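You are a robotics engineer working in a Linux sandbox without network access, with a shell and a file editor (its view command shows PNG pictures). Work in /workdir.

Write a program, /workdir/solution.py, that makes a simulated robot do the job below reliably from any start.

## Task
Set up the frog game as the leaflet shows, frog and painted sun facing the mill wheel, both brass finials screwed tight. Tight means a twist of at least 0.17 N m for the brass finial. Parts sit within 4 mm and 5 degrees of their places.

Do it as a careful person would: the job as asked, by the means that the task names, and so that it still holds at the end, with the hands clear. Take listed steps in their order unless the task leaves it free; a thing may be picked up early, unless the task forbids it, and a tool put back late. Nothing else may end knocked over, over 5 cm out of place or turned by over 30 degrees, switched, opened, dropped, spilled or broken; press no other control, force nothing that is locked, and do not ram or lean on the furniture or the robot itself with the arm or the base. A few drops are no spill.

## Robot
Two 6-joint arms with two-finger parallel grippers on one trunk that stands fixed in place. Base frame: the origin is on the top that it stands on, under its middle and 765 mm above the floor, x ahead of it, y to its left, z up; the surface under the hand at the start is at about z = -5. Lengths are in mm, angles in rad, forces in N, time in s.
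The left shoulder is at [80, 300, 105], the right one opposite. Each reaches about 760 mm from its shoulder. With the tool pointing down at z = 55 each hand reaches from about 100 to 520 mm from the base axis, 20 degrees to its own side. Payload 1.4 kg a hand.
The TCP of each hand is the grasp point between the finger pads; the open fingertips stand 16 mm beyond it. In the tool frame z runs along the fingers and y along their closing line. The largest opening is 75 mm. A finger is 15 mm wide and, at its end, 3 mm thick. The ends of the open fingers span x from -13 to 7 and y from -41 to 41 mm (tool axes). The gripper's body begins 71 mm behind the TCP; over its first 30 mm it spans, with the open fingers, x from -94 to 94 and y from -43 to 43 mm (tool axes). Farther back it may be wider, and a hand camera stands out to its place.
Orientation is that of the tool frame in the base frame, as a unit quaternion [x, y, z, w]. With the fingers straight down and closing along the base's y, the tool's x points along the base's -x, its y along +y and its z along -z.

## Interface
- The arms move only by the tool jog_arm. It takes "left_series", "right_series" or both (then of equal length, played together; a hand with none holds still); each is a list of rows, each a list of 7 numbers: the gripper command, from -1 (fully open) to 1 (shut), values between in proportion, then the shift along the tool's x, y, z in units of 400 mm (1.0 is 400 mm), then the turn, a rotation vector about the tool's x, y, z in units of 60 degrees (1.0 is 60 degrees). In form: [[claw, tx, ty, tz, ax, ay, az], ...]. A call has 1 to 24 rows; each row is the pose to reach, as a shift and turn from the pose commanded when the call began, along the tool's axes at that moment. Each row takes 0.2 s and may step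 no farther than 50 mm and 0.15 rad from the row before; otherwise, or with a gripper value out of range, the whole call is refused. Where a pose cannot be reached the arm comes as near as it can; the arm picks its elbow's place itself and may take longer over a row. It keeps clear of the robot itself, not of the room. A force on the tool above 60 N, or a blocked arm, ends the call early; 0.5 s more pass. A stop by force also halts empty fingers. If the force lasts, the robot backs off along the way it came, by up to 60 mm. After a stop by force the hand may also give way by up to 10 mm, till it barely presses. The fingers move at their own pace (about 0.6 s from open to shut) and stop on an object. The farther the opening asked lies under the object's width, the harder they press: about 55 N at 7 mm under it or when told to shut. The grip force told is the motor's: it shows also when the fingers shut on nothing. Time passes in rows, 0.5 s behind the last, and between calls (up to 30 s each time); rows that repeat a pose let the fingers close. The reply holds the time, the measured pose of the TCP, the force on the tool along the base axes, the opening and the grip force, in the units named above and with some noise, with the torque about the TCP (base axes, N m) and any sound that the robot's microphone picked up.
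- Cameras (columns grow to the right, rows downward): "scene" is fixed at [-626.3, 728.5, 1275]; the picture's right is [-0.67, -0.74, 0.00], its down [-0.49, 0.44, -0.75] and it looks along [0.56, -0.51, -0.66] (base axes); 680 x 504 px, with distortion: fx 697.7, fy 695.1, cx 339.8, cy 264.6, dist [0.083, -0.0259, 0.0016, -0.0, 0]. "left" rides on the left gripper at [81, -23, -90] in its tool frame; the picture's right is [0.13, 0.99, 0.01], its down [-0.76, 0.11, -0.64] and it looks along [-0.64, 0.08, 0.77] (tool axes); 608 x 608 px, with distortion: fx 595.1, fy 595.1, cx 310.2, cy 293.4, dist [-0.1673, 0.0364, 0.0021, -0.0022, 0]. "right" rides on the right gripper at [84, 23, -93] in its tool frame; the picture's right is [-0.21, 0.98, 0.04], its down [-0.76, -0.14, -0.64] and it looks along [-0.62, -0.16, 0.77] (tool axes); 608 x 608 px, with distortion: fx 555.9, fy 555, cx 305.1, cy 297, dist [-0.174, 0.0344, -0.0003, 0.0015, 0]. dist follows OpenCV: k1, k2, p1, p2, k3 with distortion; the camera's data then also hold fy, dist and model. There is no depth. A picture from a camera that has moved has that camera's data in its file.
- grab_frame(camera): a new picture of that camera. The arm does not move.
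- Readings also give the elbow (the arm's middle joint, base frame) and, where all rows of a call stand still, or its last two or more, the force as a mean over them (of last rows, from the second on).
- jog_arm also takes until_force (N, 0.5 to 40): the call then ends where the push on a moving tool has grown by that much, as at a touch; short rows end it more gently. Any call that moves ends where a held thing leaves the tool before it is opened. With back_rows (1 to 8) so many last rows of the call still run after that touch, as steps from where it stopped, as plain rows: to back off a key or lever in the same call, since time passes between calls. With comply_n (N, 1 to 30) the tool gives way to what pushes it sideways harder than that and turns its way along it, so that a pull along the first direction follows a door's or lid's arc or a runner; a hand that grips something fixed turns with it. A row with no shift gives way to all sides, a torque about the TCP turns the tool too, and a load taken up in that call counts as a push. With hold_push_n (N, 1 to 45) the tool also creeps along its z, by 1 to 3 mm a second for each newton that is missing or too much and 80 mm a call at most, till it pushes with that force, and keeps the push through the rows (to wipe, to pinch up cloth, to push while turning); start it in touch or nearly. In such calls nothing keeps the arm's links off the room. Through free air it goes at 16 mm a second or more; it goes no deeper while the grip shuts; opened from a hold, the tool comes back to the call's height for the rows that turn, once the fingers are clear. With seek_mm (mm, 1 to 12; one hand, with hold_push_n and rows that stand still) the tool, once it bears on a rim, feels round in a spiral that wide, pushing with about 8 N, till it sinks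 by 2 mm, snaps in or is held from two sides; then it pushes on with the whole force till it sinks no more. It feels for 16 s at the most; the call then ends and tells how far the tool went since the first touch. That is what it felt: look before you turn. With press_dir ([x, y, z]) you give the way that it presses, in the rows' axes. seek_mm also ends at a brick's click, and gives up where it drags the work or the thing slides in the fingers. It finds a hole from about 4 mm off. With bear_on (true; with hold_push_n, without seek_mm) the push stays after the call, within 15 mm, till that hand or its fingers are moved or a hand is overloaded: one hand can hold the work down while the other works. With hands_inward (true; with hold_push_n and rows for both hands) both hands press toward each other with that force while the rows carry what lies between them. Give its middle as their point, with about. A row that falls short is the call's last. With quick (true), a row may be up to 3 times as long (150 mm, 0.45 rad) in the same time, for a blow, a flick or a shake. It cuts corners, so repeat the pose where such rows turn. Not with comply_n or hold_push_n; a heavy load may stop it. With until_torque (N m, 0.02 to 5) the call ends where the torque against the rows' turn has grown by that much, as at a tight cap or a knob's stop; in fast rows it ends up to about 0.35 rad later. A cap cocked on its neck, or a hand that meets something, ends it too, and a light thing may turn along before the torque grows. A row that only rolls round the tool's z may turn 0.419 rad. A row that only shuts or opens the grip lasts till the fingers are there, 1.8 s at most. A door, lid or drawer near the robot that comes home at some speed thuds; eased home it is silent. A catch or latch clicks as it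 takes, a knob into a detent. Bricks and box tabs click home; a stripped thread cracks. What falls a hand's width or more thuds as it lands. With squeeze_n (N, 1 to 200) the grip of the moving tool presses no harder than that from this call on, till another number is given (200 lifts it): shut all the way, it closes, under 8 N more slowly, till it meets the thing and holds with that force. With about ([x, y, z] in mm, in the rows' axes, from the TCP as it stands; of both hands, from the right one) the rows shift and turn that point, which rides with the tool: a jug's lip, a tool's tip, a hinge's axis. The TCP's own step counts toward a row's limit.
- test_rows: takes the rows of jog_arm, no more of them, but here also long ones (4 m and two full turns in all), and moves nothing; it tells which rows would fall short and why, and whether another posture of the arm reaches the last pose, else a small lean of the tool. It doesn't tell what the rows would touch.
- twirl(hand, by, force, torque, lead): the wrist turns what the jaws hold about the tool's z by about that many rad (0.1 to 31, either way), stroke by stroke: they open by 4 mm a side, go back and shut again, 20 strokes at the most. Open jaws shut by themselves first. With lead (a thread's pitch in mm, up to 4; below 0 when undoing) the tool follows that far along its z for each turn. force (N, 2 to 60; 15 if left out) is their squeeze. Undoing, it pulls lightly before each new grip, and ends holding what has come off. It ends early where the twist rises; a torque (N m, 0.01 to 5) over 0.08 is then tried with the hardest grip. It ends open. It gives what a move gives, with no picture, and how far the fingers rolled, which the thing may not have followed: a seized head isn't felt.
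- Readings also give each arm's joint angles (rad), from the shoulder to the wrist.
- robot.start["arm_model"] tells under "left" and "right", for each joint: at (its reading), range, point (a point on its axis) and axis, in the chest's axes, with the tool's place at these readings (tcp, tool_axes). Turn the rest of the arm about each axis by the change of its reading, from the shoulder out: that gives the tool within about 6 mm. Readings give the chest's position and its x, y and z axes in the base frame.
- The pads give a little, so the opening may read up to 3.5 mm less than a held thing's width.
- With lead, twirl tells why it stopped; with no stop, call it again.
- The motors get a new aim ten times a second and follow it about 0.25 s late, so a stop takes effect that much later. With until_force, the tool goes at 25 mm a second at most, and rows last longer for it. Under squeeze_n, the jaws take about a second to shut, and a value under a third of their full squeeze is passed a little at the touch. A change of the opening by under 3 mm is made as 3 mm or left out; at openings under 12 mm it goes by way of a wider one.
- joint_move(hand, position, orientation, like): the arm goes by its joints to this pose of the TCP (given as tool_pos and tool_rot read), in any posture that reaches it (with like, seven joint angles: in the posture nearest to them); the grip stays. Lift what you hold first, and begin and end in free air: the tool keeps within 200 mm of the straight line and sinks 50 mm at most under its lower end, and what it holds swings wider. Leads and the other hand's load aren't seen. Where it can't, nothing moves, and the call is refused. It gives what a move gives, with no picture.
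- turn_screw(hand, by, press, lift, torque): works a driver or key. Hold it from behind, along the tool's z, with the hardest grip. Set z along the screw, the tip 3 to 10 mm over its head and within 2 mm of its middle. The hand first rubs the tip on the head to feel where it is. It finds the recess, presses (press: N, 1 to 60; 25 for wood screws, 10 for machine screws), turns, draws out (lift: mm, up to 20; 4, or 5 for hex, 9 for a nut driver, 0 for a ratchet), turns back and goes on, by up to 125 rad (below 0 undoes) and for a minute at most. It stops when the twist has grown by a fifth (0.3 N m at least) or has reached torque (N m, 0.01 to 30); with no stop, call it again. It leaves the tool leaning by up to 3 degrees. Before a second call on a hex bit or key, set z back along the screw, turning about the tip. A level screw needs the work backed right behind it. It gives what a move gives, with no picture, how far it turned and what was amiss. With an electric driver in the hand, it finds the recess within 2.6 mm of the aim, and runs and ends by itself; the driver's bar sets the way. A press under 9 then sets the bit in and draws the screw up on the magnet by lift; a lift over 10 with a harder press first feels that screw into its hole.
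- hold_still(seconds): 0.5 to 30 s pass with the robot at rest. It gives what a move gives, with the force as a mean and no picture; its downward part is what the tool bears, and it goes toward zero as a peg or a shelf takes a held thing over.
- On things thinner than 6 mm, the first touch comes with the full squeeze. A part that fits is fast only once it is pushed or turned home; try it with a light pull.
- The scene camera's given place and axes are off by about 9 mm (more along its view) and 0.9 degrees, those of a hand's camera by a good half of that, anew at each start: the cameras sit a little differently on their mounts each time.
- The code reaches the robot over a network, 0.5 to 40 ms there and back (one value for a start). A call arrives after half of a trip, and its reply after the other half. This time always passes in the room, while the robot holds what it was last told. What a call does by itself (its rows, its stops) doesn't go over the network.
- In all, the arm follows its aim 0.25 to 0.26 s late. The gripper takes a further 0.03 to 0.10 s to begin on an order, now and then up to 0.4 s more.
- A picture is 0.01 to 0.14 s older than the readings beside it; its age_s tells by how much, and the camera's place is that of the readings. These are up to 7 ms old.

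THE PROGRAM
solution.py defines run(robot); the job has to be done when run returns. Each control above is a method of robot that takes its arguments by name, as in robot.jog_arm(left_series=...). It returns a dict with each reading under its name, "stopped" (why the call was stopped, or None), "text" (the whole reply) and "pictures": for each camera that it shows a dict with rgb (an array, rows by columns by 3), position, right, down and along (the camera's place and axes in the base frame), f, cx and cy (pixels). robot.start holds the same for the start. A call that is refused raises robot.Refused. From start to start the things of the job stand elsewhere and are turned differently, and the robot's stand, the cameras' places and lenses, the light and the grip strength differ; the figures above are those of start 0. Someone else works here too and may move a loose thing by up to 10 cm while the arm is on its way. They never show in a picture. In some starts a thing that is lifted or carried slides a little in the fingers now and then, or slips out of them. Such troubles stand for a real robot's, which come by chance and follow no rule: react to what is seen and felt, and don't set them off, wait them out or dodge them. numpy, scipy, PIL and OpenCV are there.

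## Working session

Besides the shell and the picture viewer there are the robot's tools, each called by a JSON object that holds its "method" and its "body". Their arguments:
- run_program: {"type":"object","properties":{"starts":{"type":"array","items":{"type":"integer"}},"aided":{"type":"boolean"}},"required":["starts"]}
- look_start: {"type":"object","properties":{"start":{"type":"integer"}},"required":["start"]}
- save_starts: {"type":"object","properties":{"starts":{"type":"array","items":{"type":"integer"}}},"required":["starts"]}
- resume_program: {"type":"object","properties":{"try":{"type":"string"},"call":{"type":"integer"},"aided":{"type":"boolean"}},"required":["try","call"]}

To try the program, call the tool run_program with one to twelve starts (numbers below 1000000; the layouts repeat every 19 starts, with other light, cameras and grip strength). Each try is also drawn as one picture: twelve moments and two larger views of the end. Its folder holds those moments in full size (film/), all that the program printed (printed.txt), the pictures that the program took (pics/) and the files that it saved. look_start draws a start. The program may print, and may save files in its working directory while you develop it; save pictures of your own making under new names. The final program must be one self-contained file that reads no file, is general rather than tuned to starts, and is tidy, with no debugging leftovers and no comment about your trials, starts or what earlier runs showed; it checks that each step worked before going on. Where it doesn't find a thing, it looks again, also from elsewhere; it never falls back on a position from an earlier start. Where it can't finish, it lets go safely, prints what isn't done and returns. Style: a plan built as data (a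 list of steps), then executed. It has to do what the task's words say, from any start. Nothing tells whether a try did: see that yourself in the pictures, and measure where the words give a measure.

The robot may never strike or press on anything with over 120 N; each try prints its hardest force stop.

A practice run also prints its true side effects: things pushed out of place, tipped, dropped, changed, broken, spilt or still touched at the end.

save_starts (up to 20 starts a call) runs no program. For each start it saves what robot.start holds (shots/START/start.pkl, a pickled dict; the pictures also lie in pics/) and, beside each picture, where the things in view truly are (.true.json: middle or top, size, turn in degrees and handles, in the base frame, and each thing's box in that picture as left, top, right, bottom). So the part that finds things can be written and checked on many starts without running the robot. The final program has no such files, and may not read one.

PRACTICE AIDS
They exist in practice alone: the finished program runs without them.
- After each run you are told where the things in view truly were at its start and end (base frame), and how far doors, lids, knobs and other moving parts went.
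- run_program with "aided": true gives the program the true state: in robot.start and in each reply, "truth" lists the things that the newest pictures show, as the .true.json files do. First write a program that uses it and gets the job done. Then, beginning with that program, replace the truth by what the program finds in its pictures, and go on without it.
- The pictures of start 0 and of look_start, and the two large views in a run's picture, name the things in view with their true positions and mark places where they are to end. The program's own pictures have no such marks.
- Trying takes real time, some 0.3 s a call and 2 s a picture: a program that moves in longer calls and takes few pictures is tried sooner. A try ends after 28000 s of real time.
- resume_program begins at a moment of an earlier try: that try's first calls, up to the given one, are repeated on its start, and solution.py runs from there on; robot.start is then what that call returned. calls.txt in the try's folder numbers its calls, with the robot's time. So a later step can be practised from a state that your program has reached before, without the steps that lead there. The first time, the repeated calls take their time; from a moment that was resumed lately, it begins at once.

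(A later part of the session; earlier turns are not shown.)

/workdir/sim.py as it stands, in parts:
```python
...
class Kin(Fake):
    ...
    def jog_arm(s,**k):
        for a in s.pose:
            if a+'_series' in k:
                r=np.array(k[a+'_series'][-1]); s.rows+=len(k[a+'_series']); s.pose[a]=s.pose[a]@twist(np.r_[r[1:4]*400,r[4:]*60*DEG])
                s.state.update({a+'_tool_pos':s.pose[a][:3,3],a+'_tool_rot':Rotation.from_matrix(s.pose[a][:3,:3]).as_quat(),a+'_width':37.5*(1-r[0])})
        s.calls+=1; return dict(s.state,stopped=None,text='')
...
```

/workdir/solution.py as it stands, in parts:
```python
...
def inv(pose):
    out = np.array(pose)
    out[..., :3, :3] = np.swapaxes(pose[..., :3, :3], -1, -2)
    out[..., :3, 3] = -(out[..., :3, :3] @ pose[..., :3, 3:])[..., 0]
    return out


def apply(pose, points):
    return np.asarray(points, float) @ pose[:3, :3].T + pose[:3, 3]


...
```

{"method": "run_program", "body": {"starts": [1000,1001,1002,1003,1004,1005,1006,1007,1008,1009]}}

```text
start 1000: the program ran to its end; ended at 2764 s after 1366 calls; force stops 0; side effects: none; picture: runs/063_start1000/film.png
truly, at the start (base frame, mm): frog game cabinet middle [440.0, -259.0, 26.0], turned -86.0 degrees; grooved post middle [250.0, -71.0, 74.0], turned 95.0 degrees; side fence middle [309.0, 54.0, 60.0], turned -85.0 degrees; mill fork middle [359.0, -475.0, 29.0], turned 84.0 degrees; arched bridge middle [260.0, -692.0, 20.0], turned -148.0 degrees; grooved post middle [389.0, -60.0, 74.0], turned 96.0 degrees; side fence middle [314.0, -6.0, 60.0], turned -85.0 degrees; mill fork middle [385.0, -494.0, 29.0], turned -91.0 degrees; arched bridge middle [363.0, -623.0, 29.0], turned -164.0 degrees; sun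 panel middle [305.0, 114.0, 73.0], turned 5.0 degrees; mill wheel middle [255.0, -399.0, 11.0], turned -112.0 degrees; brass frog middle [507.0, -641.0, 38.0], turned 98.0 degrees; brass finial middle [436.0, -485.0, 20.0], turned 54.0 degrees; brass finial middle [531.0, -473.0, 20.0], turned -120.0 degrees; unsealed sauce bottle middle [504.0, 283.0, 103.0], turned 15.0 degrees; frog board middle [373.0, -544.0, 12.0], turned -86.0 degrees
truly, at the end (base frame, mm): frog game cabinet middle [440.0, -259.0, 26.0], turned -86.0 degrees; grooved post middle [558.0, -377.0, 98.0], turned 5.0 degrees; side fence middle [453.0, -132.0, 99.0], turned -86.0 degrees; mill fork middle [357.0, -291.0, 68.0], turned 94.0 degrees; arched bridge middle [350.0, -184.0, 70.0], turned 94.0 degrees; grooved post middle [542.0, -127.0, 98.0], turned 93.0 degrees; side fence middle [469.0, -382.0, 99.0], turned -87.0 degrees; mill fork middle [354.0, -237.0, 68.0], turned -86.0 degrees; arched bridge middle [361.0, -344.0, 70.0], turned 94.0 degrees; sun panel middle [549.0, -252.0, 120.0], turned -86.0 degrees; mill wheel middle [355.0, -264.0, 81.0], turned 94.0 degrees; brass frog middle [437.0, -259.0, 77.0], turned -87.0 degrees; brass finial middle [558.0, -377.0, 174.0], turned 36.0 degrees; brass finial middle [542.0, -127.0, 174.0], turned -131.0 degrees; frog board middle [373.0, -544.0, 12.0], turned -86.0 degrees; fence board middle [312.0, 24.0, 15.0], turned -85.0 degrees
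truly, parts that move: capper bell slides from 0 (shut) to 20 (open) mm: -0 at the start, -0 to -0 on the way, -0 at the end
The frog game is set up.

start 1001: the program ran to its end; ended at 2367 s after 1171 calls; force stops 0; side effects: none; picture: runs/063_start1001/film.png
truly, at the start (base frame, mm): frog game cabinet middle [437.0, -263.0, 23.0], turned -87.0 degrees; grooved post middle [264.0, -73.0, 70.0], turned -75.0 degrees; side fence middle [310.0, 58.0, 56.0], turned -79.0 degrees; mill fork middle [370.0, -463.0, 27.0], turned -88.0 degrees; arched bridge middle [173.0, -671.0, 16.0], turned 112.0 degrees; grooved post middle [401.0, -47.0, 70.0], turned 7.0 degrees; side fence middle [321.0, -1.0, 56.0], turned -79.0 degrees; mill fork middle [372.0, -523.0, 27.0], turned -88.0 degrees; arched bridge middle [420.0, -647.0, 9.0], turned 46.0 degrees; sun panel middle [299.0, 117.0, 69.0], turned -169.0 degrees; mill wheel middle [505.0, -637.0, 17.0], turned -16.0 degrees; brass frog middle [234.0, -441.0, 34.0], turned -80.0 degrees; brass finial middle [445.0, -491.0, 17.0], turned 147.0 degrees; brass finial middle [382.0, -580.0, 17.0], turned 41.0 degrees; crown capper middle [351.0, 432.0, 177.0], turned 2.0 degrees; unsealed sauce bottle middle [579.0, 223.0, 99.0], turned -14.0 degrees
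truly, at the end (base frame, mm): frog game cabinet middle [437.0, -263.0, 23.0], turned -88.0 degrees; grooved post middle [552.0, -383.0, 94.0], turned -87.0 degrees; side fence middle [452.0, -137.0, 95.0], turned -87.0 degrees; mill fork middle [353.0, -294.0, 65.0], turned -87.0 degrees; arched bridge middle [355.0, -346.0, 66.0], turned 92.0 degrees; grooved post middle [541.0, -133.0, 94.0], turned 2.0 degrees; side fence middle [463.0, -387.0, 95.0], turned -88.0 degrees; mill fork middle [351.0, -239.0, 65.0], turned -88.0 degrees; arched bridge middle [348.0, -186.0, 66.0], turned 92.0 degrees; sun panel middle [547.0, -259.0, 116.0], turned -87.0 degrees; mill wheel middle [352.0, -267.0, 78.0], turned -87.0 degrees; brass frog middle [434.0, -263.0, 73.0], turned -88.0 degrees; brass finial middle [541.0, -133.0, 170.0], turned 119.0 degrees; brass finial middle [552.0, -383.0, 170.0], turned 49.0 degrees; frog board middle [364.0, -553.0, 8.0], turned -88.0 degrees; fence board middle [316.0, 29.0, 11.0], turned -79.0 degrees
truly, parts that move: capper bell slides from 0 (shut) to 20 (open) mm: -0 at the start, -0 to -0 on the way, -0 at the end
The frog game is set up.

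start 1002: the program ran to its end; ended at 2945 s after 1437 calls; force stops 0; side effects: none; picture: runs/063_start1002/film.png
truly, at the start (base frame, mm): frog game cabinet middle [357.0, -353.0, 30.0], turned -102.0 degrees; grooved post middle [247.0, -134.0, 77.0], turned 162.0 degrees; side fence middle [341.0, -32.0, 63.0], turned -102.0 degrees; mill fork middle [243.0, -522.0, 34.0], turned -102.0 degrees; arched bridge middle [17.0, -672.0, 13.0], turned -33.0 degrees; grooved post middle [384.0, -164.0, 77.0], turned 163.0 degrees; side fence middle [328.0, -90.0, 63.0], turned -102.0 degrees; mill fork middle [254.0, -563.0, 33.0], turned 67.0 degrees; arched bridge middle [148.0, -713.0, 16.0], turned 145.0 degrees; sun panel middle [354.0, 27.0, 76.0], turned -12.0 degrees; mill wheel middle [280.0, -620.0, 23.0], turned -154.0 degrees; brass frog middle [-7.0, -485.0, 20.0], turned 165.0 degrees; brass finial middle [381.0, -557.0, 24.0], turned -134.0 degrees; brass finial middle [275.0, -690.0, 24.0], turned -53.0 degrees; crown capper middle [456.0, 348.0, 184.0], turned -12.0 degrees; capper bell middle [452.0, 333.0, 264.0], slid to -0.0 (shut 0.0, open 20.0)
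truly, at the end (base frame, mm): frog game cabinet middle [357.0, -353.0, 30.0], turned -102.0 degrees; grooved post middle [438.0, -499.0, 101.0], turned 77.0 degrees; side fence middle [404.0, -235.0, 102.0], turned -102.0 degrees; mill fork middle [269.0, -361.0, 72.0], turned -103.0 degrees; arched bridge middle [292.0, -256.0, 73.0], turned 78.0 degrees; grooved post middle [492.0, -254.0, 101.0], turned 167.0 degrees; side fence middle [351.0, -479.0, 102.0], turned -102.0 degrees; mill fork middle [280.0, -308.0, 72.0], turned 78.0 degrees; arched bridge middle [257.0, -412.0, 73.0], turned -103.0 degrees; sun panel middle [465.0, -377.0, 123.0], turned -102.0 degrees; mill wheel middle [274.0, -334.0, 84.0], turned 78.0 degrees; brass frog middle [355.0, -352.0, 80.0], turned -103.0 degrees; brass finial middle [438.0, -499.0, 177.0], turned 179.0 degrees; brass finial middle [492.0, -254.0, 177.0], turned 41.0 degrees; capper bell middle [452.0, 333.0, 264.0], slid to -0.0 (shut 0.0, open 20.0); crown capper middle [456.0, 348.0, 184.0], turned -12.0 degrees
truly, parts that move: capper bell slides from 0 (shut) to 20 (open) mm: -0 at the start, -0 to -0 on the way, -0 at the end; capper lever turns from -80 (shut) to 20 (open) degrees: -80 at the start, -80 to -80 on the way, -80 at the end
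The frog game is set up.

start 1003: the program ran to its end; ended at 2514 s after 1272 calls; force stops 0; side effects: none; picture: runs/063_start1003/film.png
truly, at the start (base frame, mm): frog game cabinet middle [449.0, -294.0, 23.0], turned -86.0 degrees; grooved post middle [257.0, -77.0, 70.0], turned 94.0 degrees; side fence middle [318.0, 47.0, 56.0], turned -86.0 degrees; mill fork middle [386.0, -488.0, 27.0], turned -86.0 degrees; arched bridge middle [248.0, -648.0, 25.0], turned -73.0 degrees; grooved post middle [396.0, -68.0, 70.0], turned 94.0 degrees; side fence middle [322.0, -12.0, 56.0], turned -86.0 degrees; mill fork middle [390.0, -548.0, 27.0], turned -86.0 degrees; arched bridge middle [530.0, -506.0, 9.0], turned -105.0 degrees; sun panel middle [315.0, 107.0, 69.0], turned -176.0 degrees; mill wheel middle [470.0, -636.0, 16.0], turned 103.0 degrees; brass frog middle [321.0, -516.0, 34.0], turned 107.0 degrees; brass finial middle [268.0, -433.0, 8.0], turned 63.0 degrees; brass finial middle [444.0, -465.0, 17.0], turned 36.0 degrees; unsealed sauce bottle middle [522.0, 270.0, 99.0], turned -40.0 degrees; crown capper middle [351.0, 407.0, 177.0], turned 4.0 degrees
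truly, at the end (base frame, mm): frog game cabinet middle [451.0, -294.0, 23.0], turned -87.0 degrees; grooved post middle [568.0, -413.0, 94.0], turned 3.0 degrees; side fence middle [465.0, -168.0, 95.0], turned -87.0 degrees; mill fork middle [368.0, -325.0, 65.0], turned -87.0 degrees; arched bridge middle [370.0, -378.0, 66.0], turned -87.0 degrees; grooved post middle [554.0, -163.0, 94.0], turned 91.0 degrees; side fence middle [479.0, -417.0, 95.0], turned -87.0 degrees; mill fork middle [365.0, -271.0, 65.0], turned -87.0 degrees; arched bridge middle [362.0, -219.0, 66.0], turned 93.0 degrees; sun panel middle [561.0, -289.0, 116.0], turned -87.0 degrees; mill wheel middle [367.0, -299.0, 77.0], turned 93.0 degrees; brass frog middle [448.0, -294.0, 73.0], turned -87.0 degrees; brass finial middle [568.0, -413.0, 170.0], turned 36.0 degrees; brass finial middle [554.0, -163.0, 170.0], turned -19.0 degrees; capper bell middle [352.0, 392.0, 257.0], slid to -0.0 (shut 0.0, open 20.0); crown capper middle [351.0, 407.0, 177.0], turned 4.0 degrees
truly, parts that move: capper bell slides from 0 (shut) to 20 (open) mm: -0 at the start, -0 to -0 on the way, -0 at the end; capper lever turns from -80 (shut) to 20 (open) degrees: -80 at the start, -80 to -80 on the way, -80 at the end
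The frog game is set up.

start 1004: the program ran to its end; ended at 2603 s after 1302 calls; force stops 0; side effects: none; picture: runs/063_start1004/film.png
truly, at the start (base frame, mm): frog game cabinet middle [445.0, -173.0, 21.0], turned -86.0 degrees; grooved post middle [316.0, 16.0, 69.0], turned 5.0 degrees; side fence middle [366.0, 145.0, 55.0], turned -81.0 degrees; mill fork middle [393.0, -386.0, 25.0], turned -87.0 degrees; arched bridge middle [216.0, -554.0, 5.0], turned -173.0 degrees; grooved post middle [454.0, 37.0, 69.0], turned -78.0 degrees; side fence middle [375.0, 86.0, 55.0], turned -81.0 degrees; mill fork middle [396.0, -446.0, 25.0], turned 93.0 degrees; arched bridge middle [325.0, -402.0, 15.0], turned -64.0 degrees; sun panel middle [358.0, 205.0, 68.0], turned -171.0 degrees; mill wheel middle [534.0, -531.0, 15.0], turned 113.0 degrees; brass frog middle [225.0, -385.0, 33.0], turned -158.0 degrees; brass finial middle [573.0, -453.0, 6.0], turned -1.0 degrees; brass finial middle [455.0, -430.0, 15.0], turned -24.0 degrees; unsealed sauce bottle middle [514.0, 344.0, 97.0], turned 21.0 degrees; fence board middle [371.0, 116.0, 10.0], turned -81.0 degrees
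truly, at the end (base frame, mm): frog game cabinet middle [445.0, -173.0, 21.0], turned -86.0 degrees; grooved post middle [563.0, -291.0, 93.0], turned 3.0 degrees; side fence middle [458.0, -46.0, 94.0], turned -86.0 degrees; mill fork middle [362.0, -205.0, 63.0], turned -86.0 degrees; arched bridge middle [355.0, -98.0, 65.0], turned 94.0 degrees; grooved post middle [547.0, -41.0, 93.0], turned -87.0 degrees; side fence middle [473.0, -296.0, 94.0], turned -86.0 degrees; mill fork middle [359.0, -151.0, 63.0], turned 94.0 degrees; arched bridge middle [365.0, -258.0, 65.0], turned 94.0 degrees; sun panel middle [555.0, -167.0, 115.0], turned -86.0 degrees; mill wheel middle [361.0, -178.0, 76.0], turned -86.0 degrees; brass frog middle [442.0, -173.0, 72.0], turned -86.0 degrees; brass finial middle [547.0, -41.0, 168.0], turned 41.0 degrees; brass finial middle [563.0, -291.0, 168.0], turned -40.0 degrees; crown capper middle [374.0, 509.0, 175.0], turned 3.0 degrees; frog board middle [386.0, -475.0, 7.0], turned -88.0 degrees
truly, parts that move: capper bell slides from 0 (shut) to 20 (open) mm: -0 at the start, -0 to -0 on the way, -0 at the end
The frog game is set up.

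start 1005: the program ran to its end; ended at 2498 s after 1257 calls; force stops 0; side effects: none; picture: runs/063_start1005/film.png
truly, at the start (base frame, mm): frog game cabinet middle [427.0, -287.0, 26.0], turned -93.0 degrees; grooved post middle [275.0, -32.0, 73.0], turned -12.0 degrees; side fence middle [369.0, 71.0, 59.0], turned -102.0 degrees; mill fork middle [349.0, -467.0, 30.0], turned -103.0 degrees; arched bridge middle [155.0, -639.0, 9.0], turned -114.0 degrees; grooved post middle [412.0, -62.0, 73.0], turned 78.0 degrees; side fence middle [356.0, 12.0, 59.0], turned -102.0 degrees; mill fork middle [335.0, -504.0, 29.0], turned -74.0 degrees; arched bridge middle [483.0, -533.0, 12.0], turned -154.0 degrees; sun panel middle [382.0, 129.0, 72.0], turned -12.0 degrees; mill wheel middle [417.0, -649.0, 20.0], turned -164.0 degrees; brass frog middle [225.0, -431.0, 37.0], turned 175.0 degrees; brass finial middle [422.0, -486.0, 20.0], turned -129.0 degrees; brass finial middle [377.0, -545.0, 20.0], turned 16.0 degrees; crown capper middle [426.0, 425.0, 180.0], turned -4.0 degrees; capper bell middle [425.0, 410.0, 260.0], slid to -0.0 (shut 0.0, open 20.0)
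truly, at the end (base frame, mm): frog game cabinet middle [427.0, -287.0, 26.0], turned -93.0 degrees; grooved post middle [531.0, -417.0, 97.0], turned -93.0 degrees; side fence middle [454.0, -163.0, 98.0], turned -93.0 degrees; mill fork middle [341.0, -310.0, 68.0], turned -92.0 degrees; arched bridge middle [338.0, -363.0, 69.0], turned 87.0 degrees; grooved post middle [543.0, -167.0, 97.0], turned -4.0 degrees; side fence middle [442.0, -413.0, 98.0], turned -93.0 degrees; mill fork middle [344.0, -256.0, 68.0], turned -93.0 degrees; arched bridge middle [346.0, -203.0, 69.0], turned 87.0 degrees; sun panel middle [537.0, -293.0, 119.0], turned -93.0 degrees; mill wheel middle [343.0, -282.0, 81.0], turned -93.0 degrees; brass frog middle [424.0, -287.0, 76.0], turned -93.0 degrees; brass finial middle [543.0, -167.0, 173.0], turned -166.0 degrees; brass finial middle [531.0, -417.0, 173.0], turned 34.0 degrees; capper bell middle [425.0, 410.0, 260.0], slid to -0.0 (shut 0.0, open 20.0); crown capper middle [426.0, 425.0, 180.0], turned -4.0 degrees
truly, parts that move: capper bell slides from 0 (shut) to 20 (open) mm: -0 at the start, -0 to -0 on the way, -0 at the end
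The frog game is set up.

start 1006: the program ran to its end; ended at 2602 s after 1346 calls; force stops 0; side effects: none; picture: runs/063_start1006/film.png
truly, at the start (base frame, mm): frog game cabinet middle [455.0, -252.0, 30.0], turned -85.0 degrees; grooved post middle [268.0, -50.0, 77.0], turned -85.0 degrees; side fence middle [327.0, 76.0, 63.0], turned -85.0 degrees; mill fork middle [429.0, -445.0, 33.0], turned 81.0 degrees; arched bridge middle [222.0, -605.0, 12.0], turned 173.0 degrees; grooved post middle [408.0, -37.0, 77.0], turned 95.0 degrees; side fence middle [332.0, 16.0, 63.0], turned -85.0 degrees; mill fork middle [408.0, -519.0, 34.0], turned -85.0 degrees; arched bridge middle [349.0, -545.0, 16.0], turned -12.0 degrees; sun panel middle [322.0, 136.0, 76.0], turned -175.0 degrees; mill wheel middle [400.0, -646.0, 24.0], turned 69.0 degrees; brass frog middle [566.0, -575.0, 41.0], turned 5.0 degrees; brass finial middle [350.0, -471.0, 24.0], turned 3.0 degrees; brass finial middle [294.0, -442.0, 24.0], turned 154.0 degrees; unsealed sauce bottle middle [533.0, 349.0, 106.0], turned 20.0 degrees; crown capper middle [342.0, 447.0, 184.0], turned 5.0 degrees
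truly, at the end (base frame, mm): frog game cabinet middle [455.0, -251.0, 30.0], turned -85.0 degrees; grooved post middle [575.0, -367.0, 101.0], turned -86.0 degrees; side fence middle [465.0, -125.0, 102.0], turned -85.0 degrees; mill fork middle [372.0, -285.0, 72.0], turned 95.0 degrees; arched bridge middle [364.0, -179.0, 73.0], turned 95.0 degrees; grooved post middle [554.0, -118.0, 101.0], turned 93.0 degrees; side fence middle [486.0, -374.0, 102.0], turned -85.0 degrees; mill fork middle [368.0, -232.0, 72.0], turned -85.0 degrees; arched bridge middle [377.0, -339.0, 73.0], turned -85.0 degrees; sun panel middle [564.0, -243.0, 123.0], turned -85.0 degrees; mill wheel middle [371.0, -258.0, 85.0], turned 95.0 degrees; brass frog middle [452.0, -252.0, 80.0], turned -85.0 degrees; brass finial middle [554.0, -118.0, 177.0], turned -10.0 degrees; brass finial middle [575.0, -367.0, 177.0], turned 126.0 degrees; crown capper middle [342.0, 447.0, 184.0], turned 5.0 degrees; frog board middle [401.0, -550.0, 15.0], turned -85.0 degrees
truly, parts that move: capper bell slides from 0 (shut) to 20 (open) mm: -0 at the start, -0 to -0 on the way, -0 at the end
The frog game is set up.

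start 1007: the program ran to its end; ended at 2502 s after 1273 calls; force stops 0; side effects: none; picture: runs/063_start1007/film.png
truly, at the start (base frame, mm): frog game cabinet middle [431.0, -191.0, 26.0], turned -88.0 degrees; grooved post middle [228.0, -6.0, 73.0], turned 92.0 degrees; side fence middle [289.0, 118.0, 59.0], turned -86.0 degrees; mill fork middle [364.0, -384.0, 30.0], turned -88.0 degrees; arched bridge middle [183.0, -589.0, 8.0], turned -115.0 degrees; grooved post middle [367.0, 3.0, 73.0], turned 94.0 degrees; side fence middle [293.0, 58.0, 59.0], turned -86.0 degrees; mill fork middle [358.0, -420.0, 29.0], turned 8.0 degrees; arched bridge middle [337.0, -570.0, 12.0], turned 53.0 degrees; sun panel middle [295.0, 172.0, 70.0], turned -171.0 degrees; mill wheel middle [502.0, -530.0, 20.0], turned -81.0 degrees; brass frog middle [258.0, -418.0, 38.0], turned 92.0 degrees; brass finial middle [513.0, -435.0, 20.0], turned 106.0 degrees; brass finial middle [231.0, -364.0, 20.0], turned 125.0 degrees; unsealed sauce bottle middle [527.0, 358.0, 102.0], turned 55.0 degrees; frog board middle [357.0, -474.0, 11.0], turned -88.0 degrees
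truly, at the end (base frame, mm): frog game cabinet middle [431.0, -191.0, 26.0], turned -88.0 degrees; grooved post middle [546.0, -311.0, 97.0], turned 2.0 degrees; side fence middle [446.0, -65.0, 98.0], turned -87.0 degrees; mill fork middle [347.0, -222.0, 68.0], turned 92.0 degrees; arched bridge middle [343.0, -115.0, 69.0], turned 92.0 degrees; grooved post middle [536.0, -61.0, 97.0], turned 92.0 degrees; side fence middle [457.0, -315.0, 98.0], turned -88.0 degrees; mill fork middle [345.0, -168.0, 68.0], turned 92.0 degrees; arched bridge middle [349.0, -275.0, 69.0], turned 92.0 degrees; sun panel middle [541.0, -187.0, 119.0], turned -87.0 degrees; mill wheel middle [347.0, -195.0, 81.0], turned 92.0 degrees; brass frog middle [428.0, -191.0, 76.0], turned -88.0 degrees; brass finial middle [536.0, -61.0, 173.0], turned 132.0 degrees; brass finial middle [546.0, -311.0, 173.0], turned 75.0 degrees; crown capper middle [347.0, 511.0, 180.0], turned 2.0 degrees; frog board middle [358.0, -475.0, 11.0], turned -87.0 degrees
truly, parts that move: capper bell slides from 0 (shut) to 20 (open) mm: -0 at the start, -0 to -0 on the way, -0 at the end
The frog game is set up.

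start 1008: the program ran to its end; ended at 2705 s after 1356 calls; force stops 0; side effects: none; picture: runs/063_start1008/film.png
truly, at the start (base frame, mm): frog game cabinet middle [439.0, -249.0, 31.0], turned -98.0 degrees; grooved post middle [267.0, -34.0, 78.0], turned 88.0 degrees; side fence middle [340.0, 84.0, 64.0], turned -92.0 degrees; mill fork middle [380.0, -435.0, 34.0], turned 88.0 degrees; arched bridge middle [214.0, -658.0, 17.0], turned 60.0 degrees; grooved post middle [407.0, -38.0, 78.0], turned 88.0 degrees; side fence middle [338.0, 24.0, 64.0], turned -92.0 degrees; mill fork middle [367.0, -517.0, 35.0], turned 180.0 degrees; arched bridge middle [476.0, -636.0, 17.0], turned -3.0 degrees; sun panel middle [342.0, 144.0, 77.0], turned 178.0 degrees; mill wheel middle [345.0, -660.0, 25.0], turned 146.0 degrees; brass frog middle [513.0, -569.0, 42.0], turned -38.0 degrees; brass finial middle [358.0, -570.0, 25.0], turned -170.0 degrees; brass finial middle [407.0, -501.0, 25.0], turned 26.0 degrees; crown capper middle [387.0, 438.0, 185.0], turned 0.0 degrees; unsealed sauce bottle middle [567.0, 286.0, 107.0], turned -26.0 degrees
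truly, at the end (base frame, mm): frog game cabinet middle [440.0, -249.0, 31.0], turned -98.0 degrees; grooved post middle [532.0, -388.0, 102.0], turned -8.0 degrees; side fence middle [477.0, -128.0, 103.0], turned -97.0 degrees; mill fork middle [352.0, -265.0, 73.0], turned 82.0 degrees; arched bridge middle [345.0, -318.0, 74.0], turned 82.0 degrees; grooved post middle [565.0, -140.0, 102.0], turned 82.0 degrees; side fence middle [444.0, -376.0, 103.0], turned -98.0 degrees; mill fork middle [359.0, -211.0, 73.0], turned -98.0 degrees; arched bridge middle [366.0, -159.0, 74.0], turned 82.0 degrees; sun panel middle [548.0, -265.0, 124.0], turned -98.0 degrees; mill wheel middle [356.0, -239.0, 86.0], turned -97.0 degrees; brass frog middle [437.0, -249.0, 81.0], turned -98.0 degrees; brass finial middle [565.0, -140.0, 178.0], turned -149.0 degrees; brass finial middle [532.0, -388.0, 178.0], turned -3.0 degrees; capper bell middle [387.0, 423.0, 265.0], slid to -0.0 (shut 0.0, open 20.0); crown capper middle [387.0, 438.0, 185.0], turned 0.0 degrees
truly, parts that move: capper bell slides from 0 (shut) to 20 (open) mm: -0 at the start, -0 to -0 on the way, -0 at the end; capper lever turns from -80 (shut) to 20 (open) degrees: -80 at the start, -80 to -80 on the way, -80 at the end
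The frog game is set up.

start 1009: the program ran to its end; ended at 2657 s after 1401 calls; force stops 0; side effects: none; picture: runs/063_start1009/film.png
truly, at the start (base frame, mm): frog game cabinet middle [472.0, -211.0, 27.0], turned -85.0 degrees; grooved post middle [302.0, -34.0, 74.0], turned 95.0 degrees; side fence middle [362.0, 91.0, 60.0], turned -85.0 degrees; mill fork middle [412.0, -407.0, 31.0], turned -85.0 degrees; arched bridge middle [224.0, -601.0, 20.0], turned -71.0 degrees; grooved post middle [442.0, -23.0, 74.0], turned 7.0 degrees; side fence middle [367.0, 31.0, 60.0], turned -85.0 degrees; mill fork middle [395.0, -474.0, 30.0], turned -166.0 degrees; arched bridge middle [350.0, -611.0, 13.0], turned -15.0 degrees; sun panel middle [358.0, 151.0, 73.0], turned 5.0 degrees; mill wheel middle [470.0, -469.0, 21.0], turned 95.0 degrees; brass frog middle [364.0, -430.0, 38.0], turned 103.0 degrees; brass finial middle [514.0, -530.0, 21.0], turned 124.0 degrees; brass finial middle [538.0, -433.0, 21.0], turned -150.0 degrees; unsealed sauce bottle middle [593.0, 288.0, 103.0], turned 53.0 degrees; crown capper middle [361.0, 487.0, 181.0], turned 5.0 degrees
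truly, at the end (base frame, mm): frog game cabinet middle [472.0, -211.0, 27.0], turned -86.0 degrees; grooved post middle [591.0, -328.0, 98.0], turned 94.0 degrees; side fence middle [482.0, -85.0, 99.0], turned -85.0 degrees; mill fork middle [389.0, -245.0, 69.0], turned -86.0 degrees; arched bridge middle [393.0, -297.0, 70.0], turned -86.0 degrees; grooved post middle [571.0, -78.0, 98.0], turned 5.0 degrees; side fence middle [502.0, -334.0, 99.0], turned -85.0 degrees; mill fork middle [385.0, -191.0, 69.0], turned -86.0 degrees; arched bridge middle [381.0, -138.0, 70.0], turned 94.0 degrees; sun panel middle [581.0, -203.0, 120.0], turned -85.0 degrees; mill wheel middle [387.0, -220.0, 82.0], turned 94.0 degrees; brass frog middle [469.0, -211.0, 77.0], turned -85.0 degrees; brass finial middle [571.0, -78.0, 174.0], turned 142.0 degrees; brass finial middle [591.0, -328.0, 174.0], turned -180.0 degrees; capper bell middle [363.0, 472.0, 261.0], slid to -0.0 (shut 0.0, open 20.0); crown capper middle [361.0, 487.0, 181.0], turned 5.0 degrees
truly, parts that move: capper bell slides from 0 (shut) to 20 (open) mm: -0 at the start, -0 to -0 on the way, -0 at the end
The frog game is set up.
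```

```bash
cd /workdir; ls runs/063_start1005 runs/063_start1005/film; ls runs/063_start1005/pics | tail -3; cat runs/063_start1005/printed.txt; awk '$4=="grab_frame"{if($1-p>30)print "long run without pictures:",p,$1; p=$1}' runs/063_start1005/calls.txt
```

```text
runs/063_start1005:
calls.txt
film
film.png
pics
printed.txt
solution.py

runs/063_start1005/film:
00_0s.png
01_56s.png
02_117s.png
03_200s.png
04_351s.png
05_547s.png
06_897s.png
07_1104s.png
08_1361s.png
09_1676s.png
10_2063s.png
11_2498s.png
945_right.png
948_right.json
948_right.png
The frog game is set up.
long run without pictures: 887 1024
long run without pictures: 1100 1238
```

```bash
cd /workdir && cat > ends.py <<'E'
import sys,cv2,numpy as np,glob
ims=[]
for d in sorted(glob.glob(f'runs/{sys.argv[1]}_*')):
    im=cv2.imread(d+'/film.png')[630:900,170:530]; im=cv2.resize(im,None,fx=1.05,fy=1.05); cv2.putText(im,d.split('start')[1],(4,18),0,.6,(255,255,255),2); ims.append(im)
while len(ims)%4: ims.append(0*ims[0])
cv2.imwrite('v/ends.png',np.vstack([np.hstack(ims[k:k+4]) for k in range(0,len(ims),4)]))
E
python3 ends.py 063
```

```text
(no output)
```

View /workdir/v/ends.png

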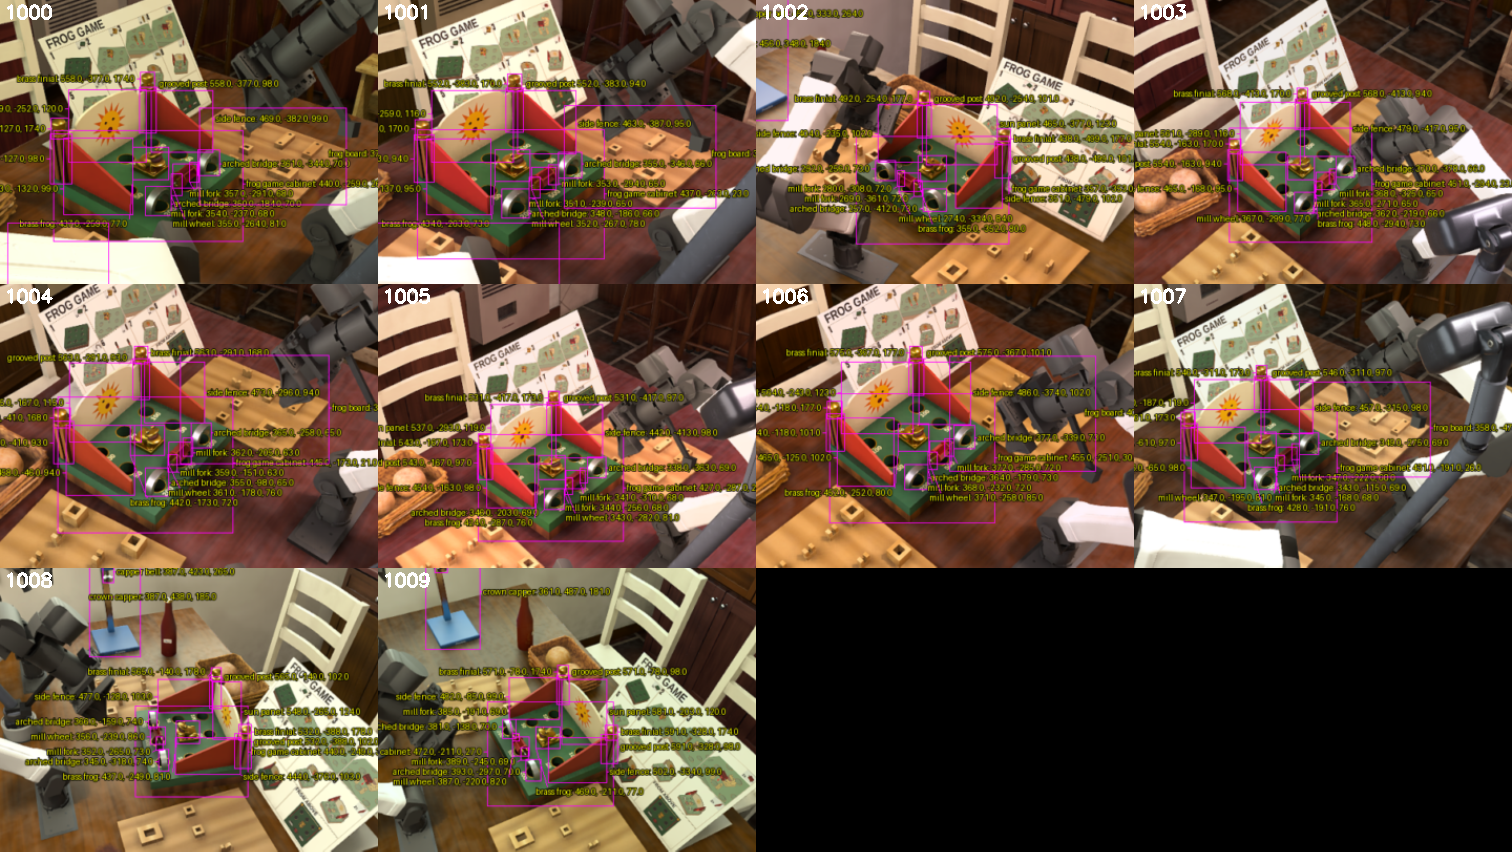

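```bash
cd /workdir && cat > meas.py <<'E'
import numpy as np,sys
N='cab post fence fork bridge post fence fork bridge panel wheel frog finial finial'.split()
G=dict(post=(110,125,71.5,90),fence=(21.4,125,72.5,360),fork=(-85,27,42,180),bridge=(-85,80,43.5,180),panel=(110,0,93.5,360),wheel=(-85,0,55,180),frog=(-2.8,0,50.3,360),finial=(110,125,147.3,1e-3))
for line in sys.stdin:
    s,r=line.split(':'); P=np.array([x.split() for x in r.split(';')],float); c=P[0]; a=np.radians(c[3]+90); R=np.array([[np.cos(a),np.sin(a),0],[-np.sin(a),np.cos(a),0],[0,0,1]]); out=[]
    for n,p in zip(N[1:],P[1:]):
        q=R@(p[:3]-c[:3]); q[1]=abs(q[1]); m=G[n][3]; out.append((np.linalg.norm(q-G[n][:3]),abs((p[3]-c[3]+m/2)%m-m/2),n))
    d=max(out); t=max(out,key=lambda o:o[1]); print(s,len(out),'parts, worst %.1f mm (%s), %.0f deg (%s)'%(d[0],d[2],t[1],t[2]))
E
python3 meas.py <<'E'
1000:440 -259 26 -86;558 -377 98 5;453 -132 99 -86;357 -291 68 94;350 -184 70 94;542 -127 98 93;469 -382 99 -87;354 -237 68 -86;361 -344 70 94;549 -252 120 -86;355 -264 81 94;437 -259 77 -87;558 -377 174 36;542 -127 174 -131
1001:437 -263 23 -88;552 -383 94 -87;452 -137 95 -87;353 -294 65 -87;355 -346 66 92;541 -133 94 2;463 -387 95 -88;351 -239 65 -88;348 -186 66 92;547 -259 116 -87;352 -267 78 -87;434 -263 73 -88;541 -133 170 119;552 -383 170 49
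1002:357 -353 30 -102;438 -499 101 77;404 -235 102 -102;269 -361 72 -103;292 -256 73 78;492 -254 101 167;351 -479 102 -102;280 -308 72 78;257 -412 73 -103;465 -377 123 -102;274 -334 84 78;355 -352 80 -103;438 -499 177 179;492 -254 177 41
1003:451 -294 23 -87;568 -413 94 3;465 -168 95 -87;368 -325 65 -87;370 -378 66 -87;554 -163 94 91;479 -417 95 -87;365 -271 65 -87;362 -219 66 93;561 -289 116 -87;367 -299 77 93;448 -294 73 -87;568 -413 170 36;554 -163 170 -19
1004:445 -173 21 -86;563 -291 93 3;458 -46 94 -86;362 -205 63 -86;355 -98 65 94;547 -41 93 -87;473 -296 94 -86;359 -151 63 94;365 -258 65 94;555 -167 115 -86;361 -178 76 -86;442 -173 72 -86;547 -41 168 41;563 -291 168 -40
1005:427 -287 26 -93;531 -417 97 -93;454 -163 98 -93;341 -310 68 -92;338 -363 69 87;543 -167 97 -4;442 -413 98 -93;344 -256 68 -93;346 -203 69 87;537 -293 119 -93;343 -282 81 -93;424 -287 76 -93;543 -167 173 -166;531 -417 173 34
1006:455 -251 30 -85;575 -367 101 -86;465 -125 102 -85;372 -285 72 95;364 -179 73 95;554 -118 101 93;486 -374 102 -85;368 -232 72 -85;377 -339 73 -85;564 -243 123 -85;371 -258 85 95;452 -252 80 -85;554 -118 177 -10;575 -367 177 126
1007:431 -191 26 -88;546 -311 97 2;446 -65 98 -87;347 -222 68 92;343 -115 69 92;536 -61 97 92;457 -315 98 -88;345 -168 68 92;349 -275 69 92;541 -187 119 -87;347 -195 81 92;428 -191 76 -88;536 -61 173 132;546 -311 173 75
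1008:440 -249 31 -98;532 -388 102 -8;477 -128 103 -97;352 -265 73 82;345 -318 74 82;565 -140 102 82;444 -376 103 -98;359 -211 73 -98;366 -159 74 82;548 -265 124 -98;356 -239 86 -97;437 -249 81 -98;565 -140 178 -149;532 -388 178 -3
1009:472 -211 27 -86;591 -328 98 94;482 -85 99 -85;389 -245 69 -86;393 -297 70 -86;571 -78 98 5;502 -334 99 -85;385 -191 69 -86;381 -138 70 94;581 -203 120 -85;387 -220 82 94;469 -211 77 -85;571 -78 174 142;591 -328 174 -180
E
awk '$1>=1000 && $1<=1025{printf "%s(%.1f%s) ",$1,$2-p,($4=="grab_frame"?"g":"")}{p=$2}' runs/063_start1005/calls.txt; echo; grep "tighten" runs/062_start131/log.txt | awk '{printf "%s:%s@%s ",$1,$4,$3}'; echo;  awk '$1>=1195 && $1<=1210{printf "%s(%.1f%s) ",$1,$2-p,($4=="grab_frame"?"g":"")}{p=$2}' runs/062_start131/calls.txt
```

```text
1000 13 parts, worst 1.3 mm (bridge), 1 deg (post)
1001 13 parts, worst 2.1 mm (fence), 1 deg (post)
1002 13 parts, worst 1.9 mm (bridge), 1 deg (post)
1003 13 parts, worst 1.4 mm (wheel), 2 deg (post)
1004 13 parts, worst 2.1 mm (fence), 1 deg (post)
1005 13 parts, worst 1.1 mm (post), 1 deg (fork)
1006 13 parts, worst 1.8 mm (panel), 2 deg (post)
1007 13 parts, worst 2.1 mm (fence), 1 deg (fence)
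1008 13 parts, worst 1.8 mm (wheel), 1 deg (fence)
1009 13 parts, worst 3.1 mm (wheel), 1 deg (fence)
1000(1.3) 1001(4.5) 1002(0.8) 1003(0.9) 1004(3.9) 1005(1.6) 1006(4.5) 1007(0.7) 1008(1.0) 1009(3.9) 1010(1.4) 1011(4.5) 1012(0.7) 1013(1.0) 1014(2.4) 1015(2.5) 1016(0.9) 1017(1.6) 1018(1.3) 1019(1.8) 1020(0.7) 1021(0.9) 1022(1.4) 1023(3.6) 1024(0.0g) 1025(2.4) 
907:0.82@3 908:0.42@5 929:0.61@3 930:0.51@5 951:0.78@3 952:0.40@5 973:0.61@3 974:0.57@5 995:1.68@3 996:1.82@5 997:2.14@7 998:2.55@9 1089:0.47@3 1090:0.30@5 1111:0.31@3 1112:0.21@5 1133:0.65@3 1134:0.41@5 1155:0.50@3 1156:0.44@5 1177:0.48@3 1178:0.54@5 1199:1.46@3 1200:1.80@5 1201:2.01@7 1202:2.31@9 
1195(0.9) 1196(2.4) 1197(2.5) 1198(1.0) 1199(1.5) 1200(1.8) 1201(1.7) 1202(2.0) 1203(0.8) 1204(0.9) 1205(1.4) 1206(3.8) 1207(0.0g) 1208(2.6) 1209(0.1g) 1210(4.6) 
```

```bash
cd /workdir && cat > probe.py <<'E'
import numpy as np
from scipy.spatial.transform import Rotation as R
def run(robot):
    r=robot.start; R0=R.from_quat(r['right_tool_rot']); up=R0.inv().apply([0,0,1.]); cmd=0
    def show(tag,r): print('%s cmd %.1f hand %.1f Tz %.2f F %s w %.1f'%(tag,cmd,-np.degrees((R.from_quat(r['right_tool_rot'])*R0.inv()).as_rotvec()[2]),r['right_ft_torque'][2],np.round(r['right_wrist_force'],1).tolist(),r['right_width']))
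    show('as left',r); show('still',robot.hold_still(seconds=1))
    for d in [-1.5]*4+[1.5]*4+[2]*8:
        cmd+=d; row=[1,0,0,0,*map(float,-up*d/60)]
        r=robot.jog_arm(right_series=[row]*4,about=[0,0,8]); show('',r)
        if abs(r['right_ft_torque'][2])>.6: break
    show('open',robot.jog_arm(right_series=[[0,0,0,0,0,0,0]]*6))
E
cp probe.py solution.py
```

```text
(no output)
```

{"method": "resume_program", "body": {"try": "063_start1005", "call": 1019}}

```text
start 1005: the program ran to its end; ended at 1993 s after 10 calls; force stops 0; side effects: none; picture: runs/064_start1005/film.png
truly, at the start (base frame, mm): frog game cabinet middle [427.0, -287.0, 26.0], turned -93.0 degrees; grooved post middle [275.0, -32.0, 73.0], turned -12.0 degrees; side fence middle [369.0, 71.0, 59.0], turned -102.0 degrees; mill fork middle [349.0, -467.0, 30.0], turned -103.0 degrees; arched bridge middle [155.0, -639.0, 9.0], turned -114.0 degrees; grooved post middle [412.0, -62.0, 73.0], turned 78.0 degrees; side fence middle [356.0, 12.0, 59.0], turned -102.0 degrees; mill fork middle [335.0, -504.0, 29.0], turned -74.0 degrees; arched bridge middle [483.0, -533.0, 12.0], turned -154.0 degrees; sun panel middle [382.0, 129.0, 72.0], turned -12.0 degrees; mill wheel middle [417.0, -649.0, 20.0], turned -164.0 degrees; brass frog middle [225.0, -431.0, 37.0], turned 175.0 degrees; brass finial middle [422.0, -486.0, 20.0], turned -129.0 degrees; brass finial middle [377.0, -545.0, 20.0], turned 16.0 degrees; crown capper middle [426.0, 425.0, 180.0], turned -4.0 degrees; capper bell middle [425.0, 410.0, 260.0], slid to -0.0 (shut 0.0, open 20.0)
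truly, at the end (base frame, mm): frog game cabinet middle [427.0, -287.0, 26.0], turned -93.0 degrees; grooved post middle [531.0, -417.0, 97.0], turned -94.0 degrees; side fence middle [453.0, -163.0, 98.0], turned -93.0 degrees; mill fork middle [341.0, -310.0, 68.0], turned -92.0 degrees; arched bridge middle [338.0, -363.0, 69.0], turned 87.0 degrees; grooved post middle [543.0, -167.0, 97.0], turned -3.0 degrees; side fence middle [442.0, -413.0, 98.0], turned -92.0 degrees; mill fork middle [344.0, -256.0, 68.0], turned -93.0 degrees; arched bridge middle [346.0, -203.0, 69.0], turned 87.0 degrees; sun panel middle [537.0, -292.0, 119.0], turned -92.0 degrees; mill wheel middle [343.0, -282.0, 81.0], turned -93.0 degrees; brass frog middle [424.0, -287.0, 76.0], turned -93.0 degrees; brass finial middle [422.0, -486.0, 20.0], turned -129.0 degrees; brass finial middle [531.0, -417.0, 173.0], turned 33.0 degrees; frog game leaflet middle [648.0, -496.0, 127.0], turned -94.0 degrees; capper bell middle [425.0, 410.0, 260.0], slid to -0.0 (shut 0.0, open 20.0)
truly, parts that move: capper bell slides from 0 (shut) to 20 (open) mm: -0 at the start, -0 to -0 on the way, -0 at the end
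as left cmd 0.0 hand -0.0 Tz 0.47 F [-1.8, -1.8, -0.8] w 24.8
still cmd 0.0 hand -0.0 Tz 0.46 F [-0.7, -1.9, 0.0] w 24.8
 cmd -1.5 hand -0.3 Tz 0.40 F [-1.5, 0.0, 0.1] w 24.8
 cmd -3.0 hand -1.1 Tz 0.19 F [-1.1, 0.2, 0.1] w 24.8
 cmd -4.5 hand -2.0 Tz 0.07 F [1.8, -0.3, 1.5] w 24.8
 cmd -6.0 hand -3.0 Tz -0.04 F [0.6, 1.0, 0.2] w 24.8
 cmd -4.5 hand -2.5 Tz 0.06 F [-1.1, 0.6, 0.5] w 24.8
 cmd -3.0 hand -1.4 Tz 0.16 F [1.0, -1.6, 0.2] w 24.8
 cmd -1.5 hand -0.8 Tz 0.34 F [1.2, -0.8, 0.9] w 24.8
 cmd 0.0 hand 0.2 Tz 0.62 F [-1.2, -2.2, 0.4] w 24.8
open cmd 0.0 hand 1.9 Tz 0.12 F [-0.8, 0.0, -0.3] w 37.7
```

```bash
cd /workdir && cp final.py solution.py && md5sum solution.py
```

```text
66f0757e9d42833e70241db43becf4d0  solution.py
```

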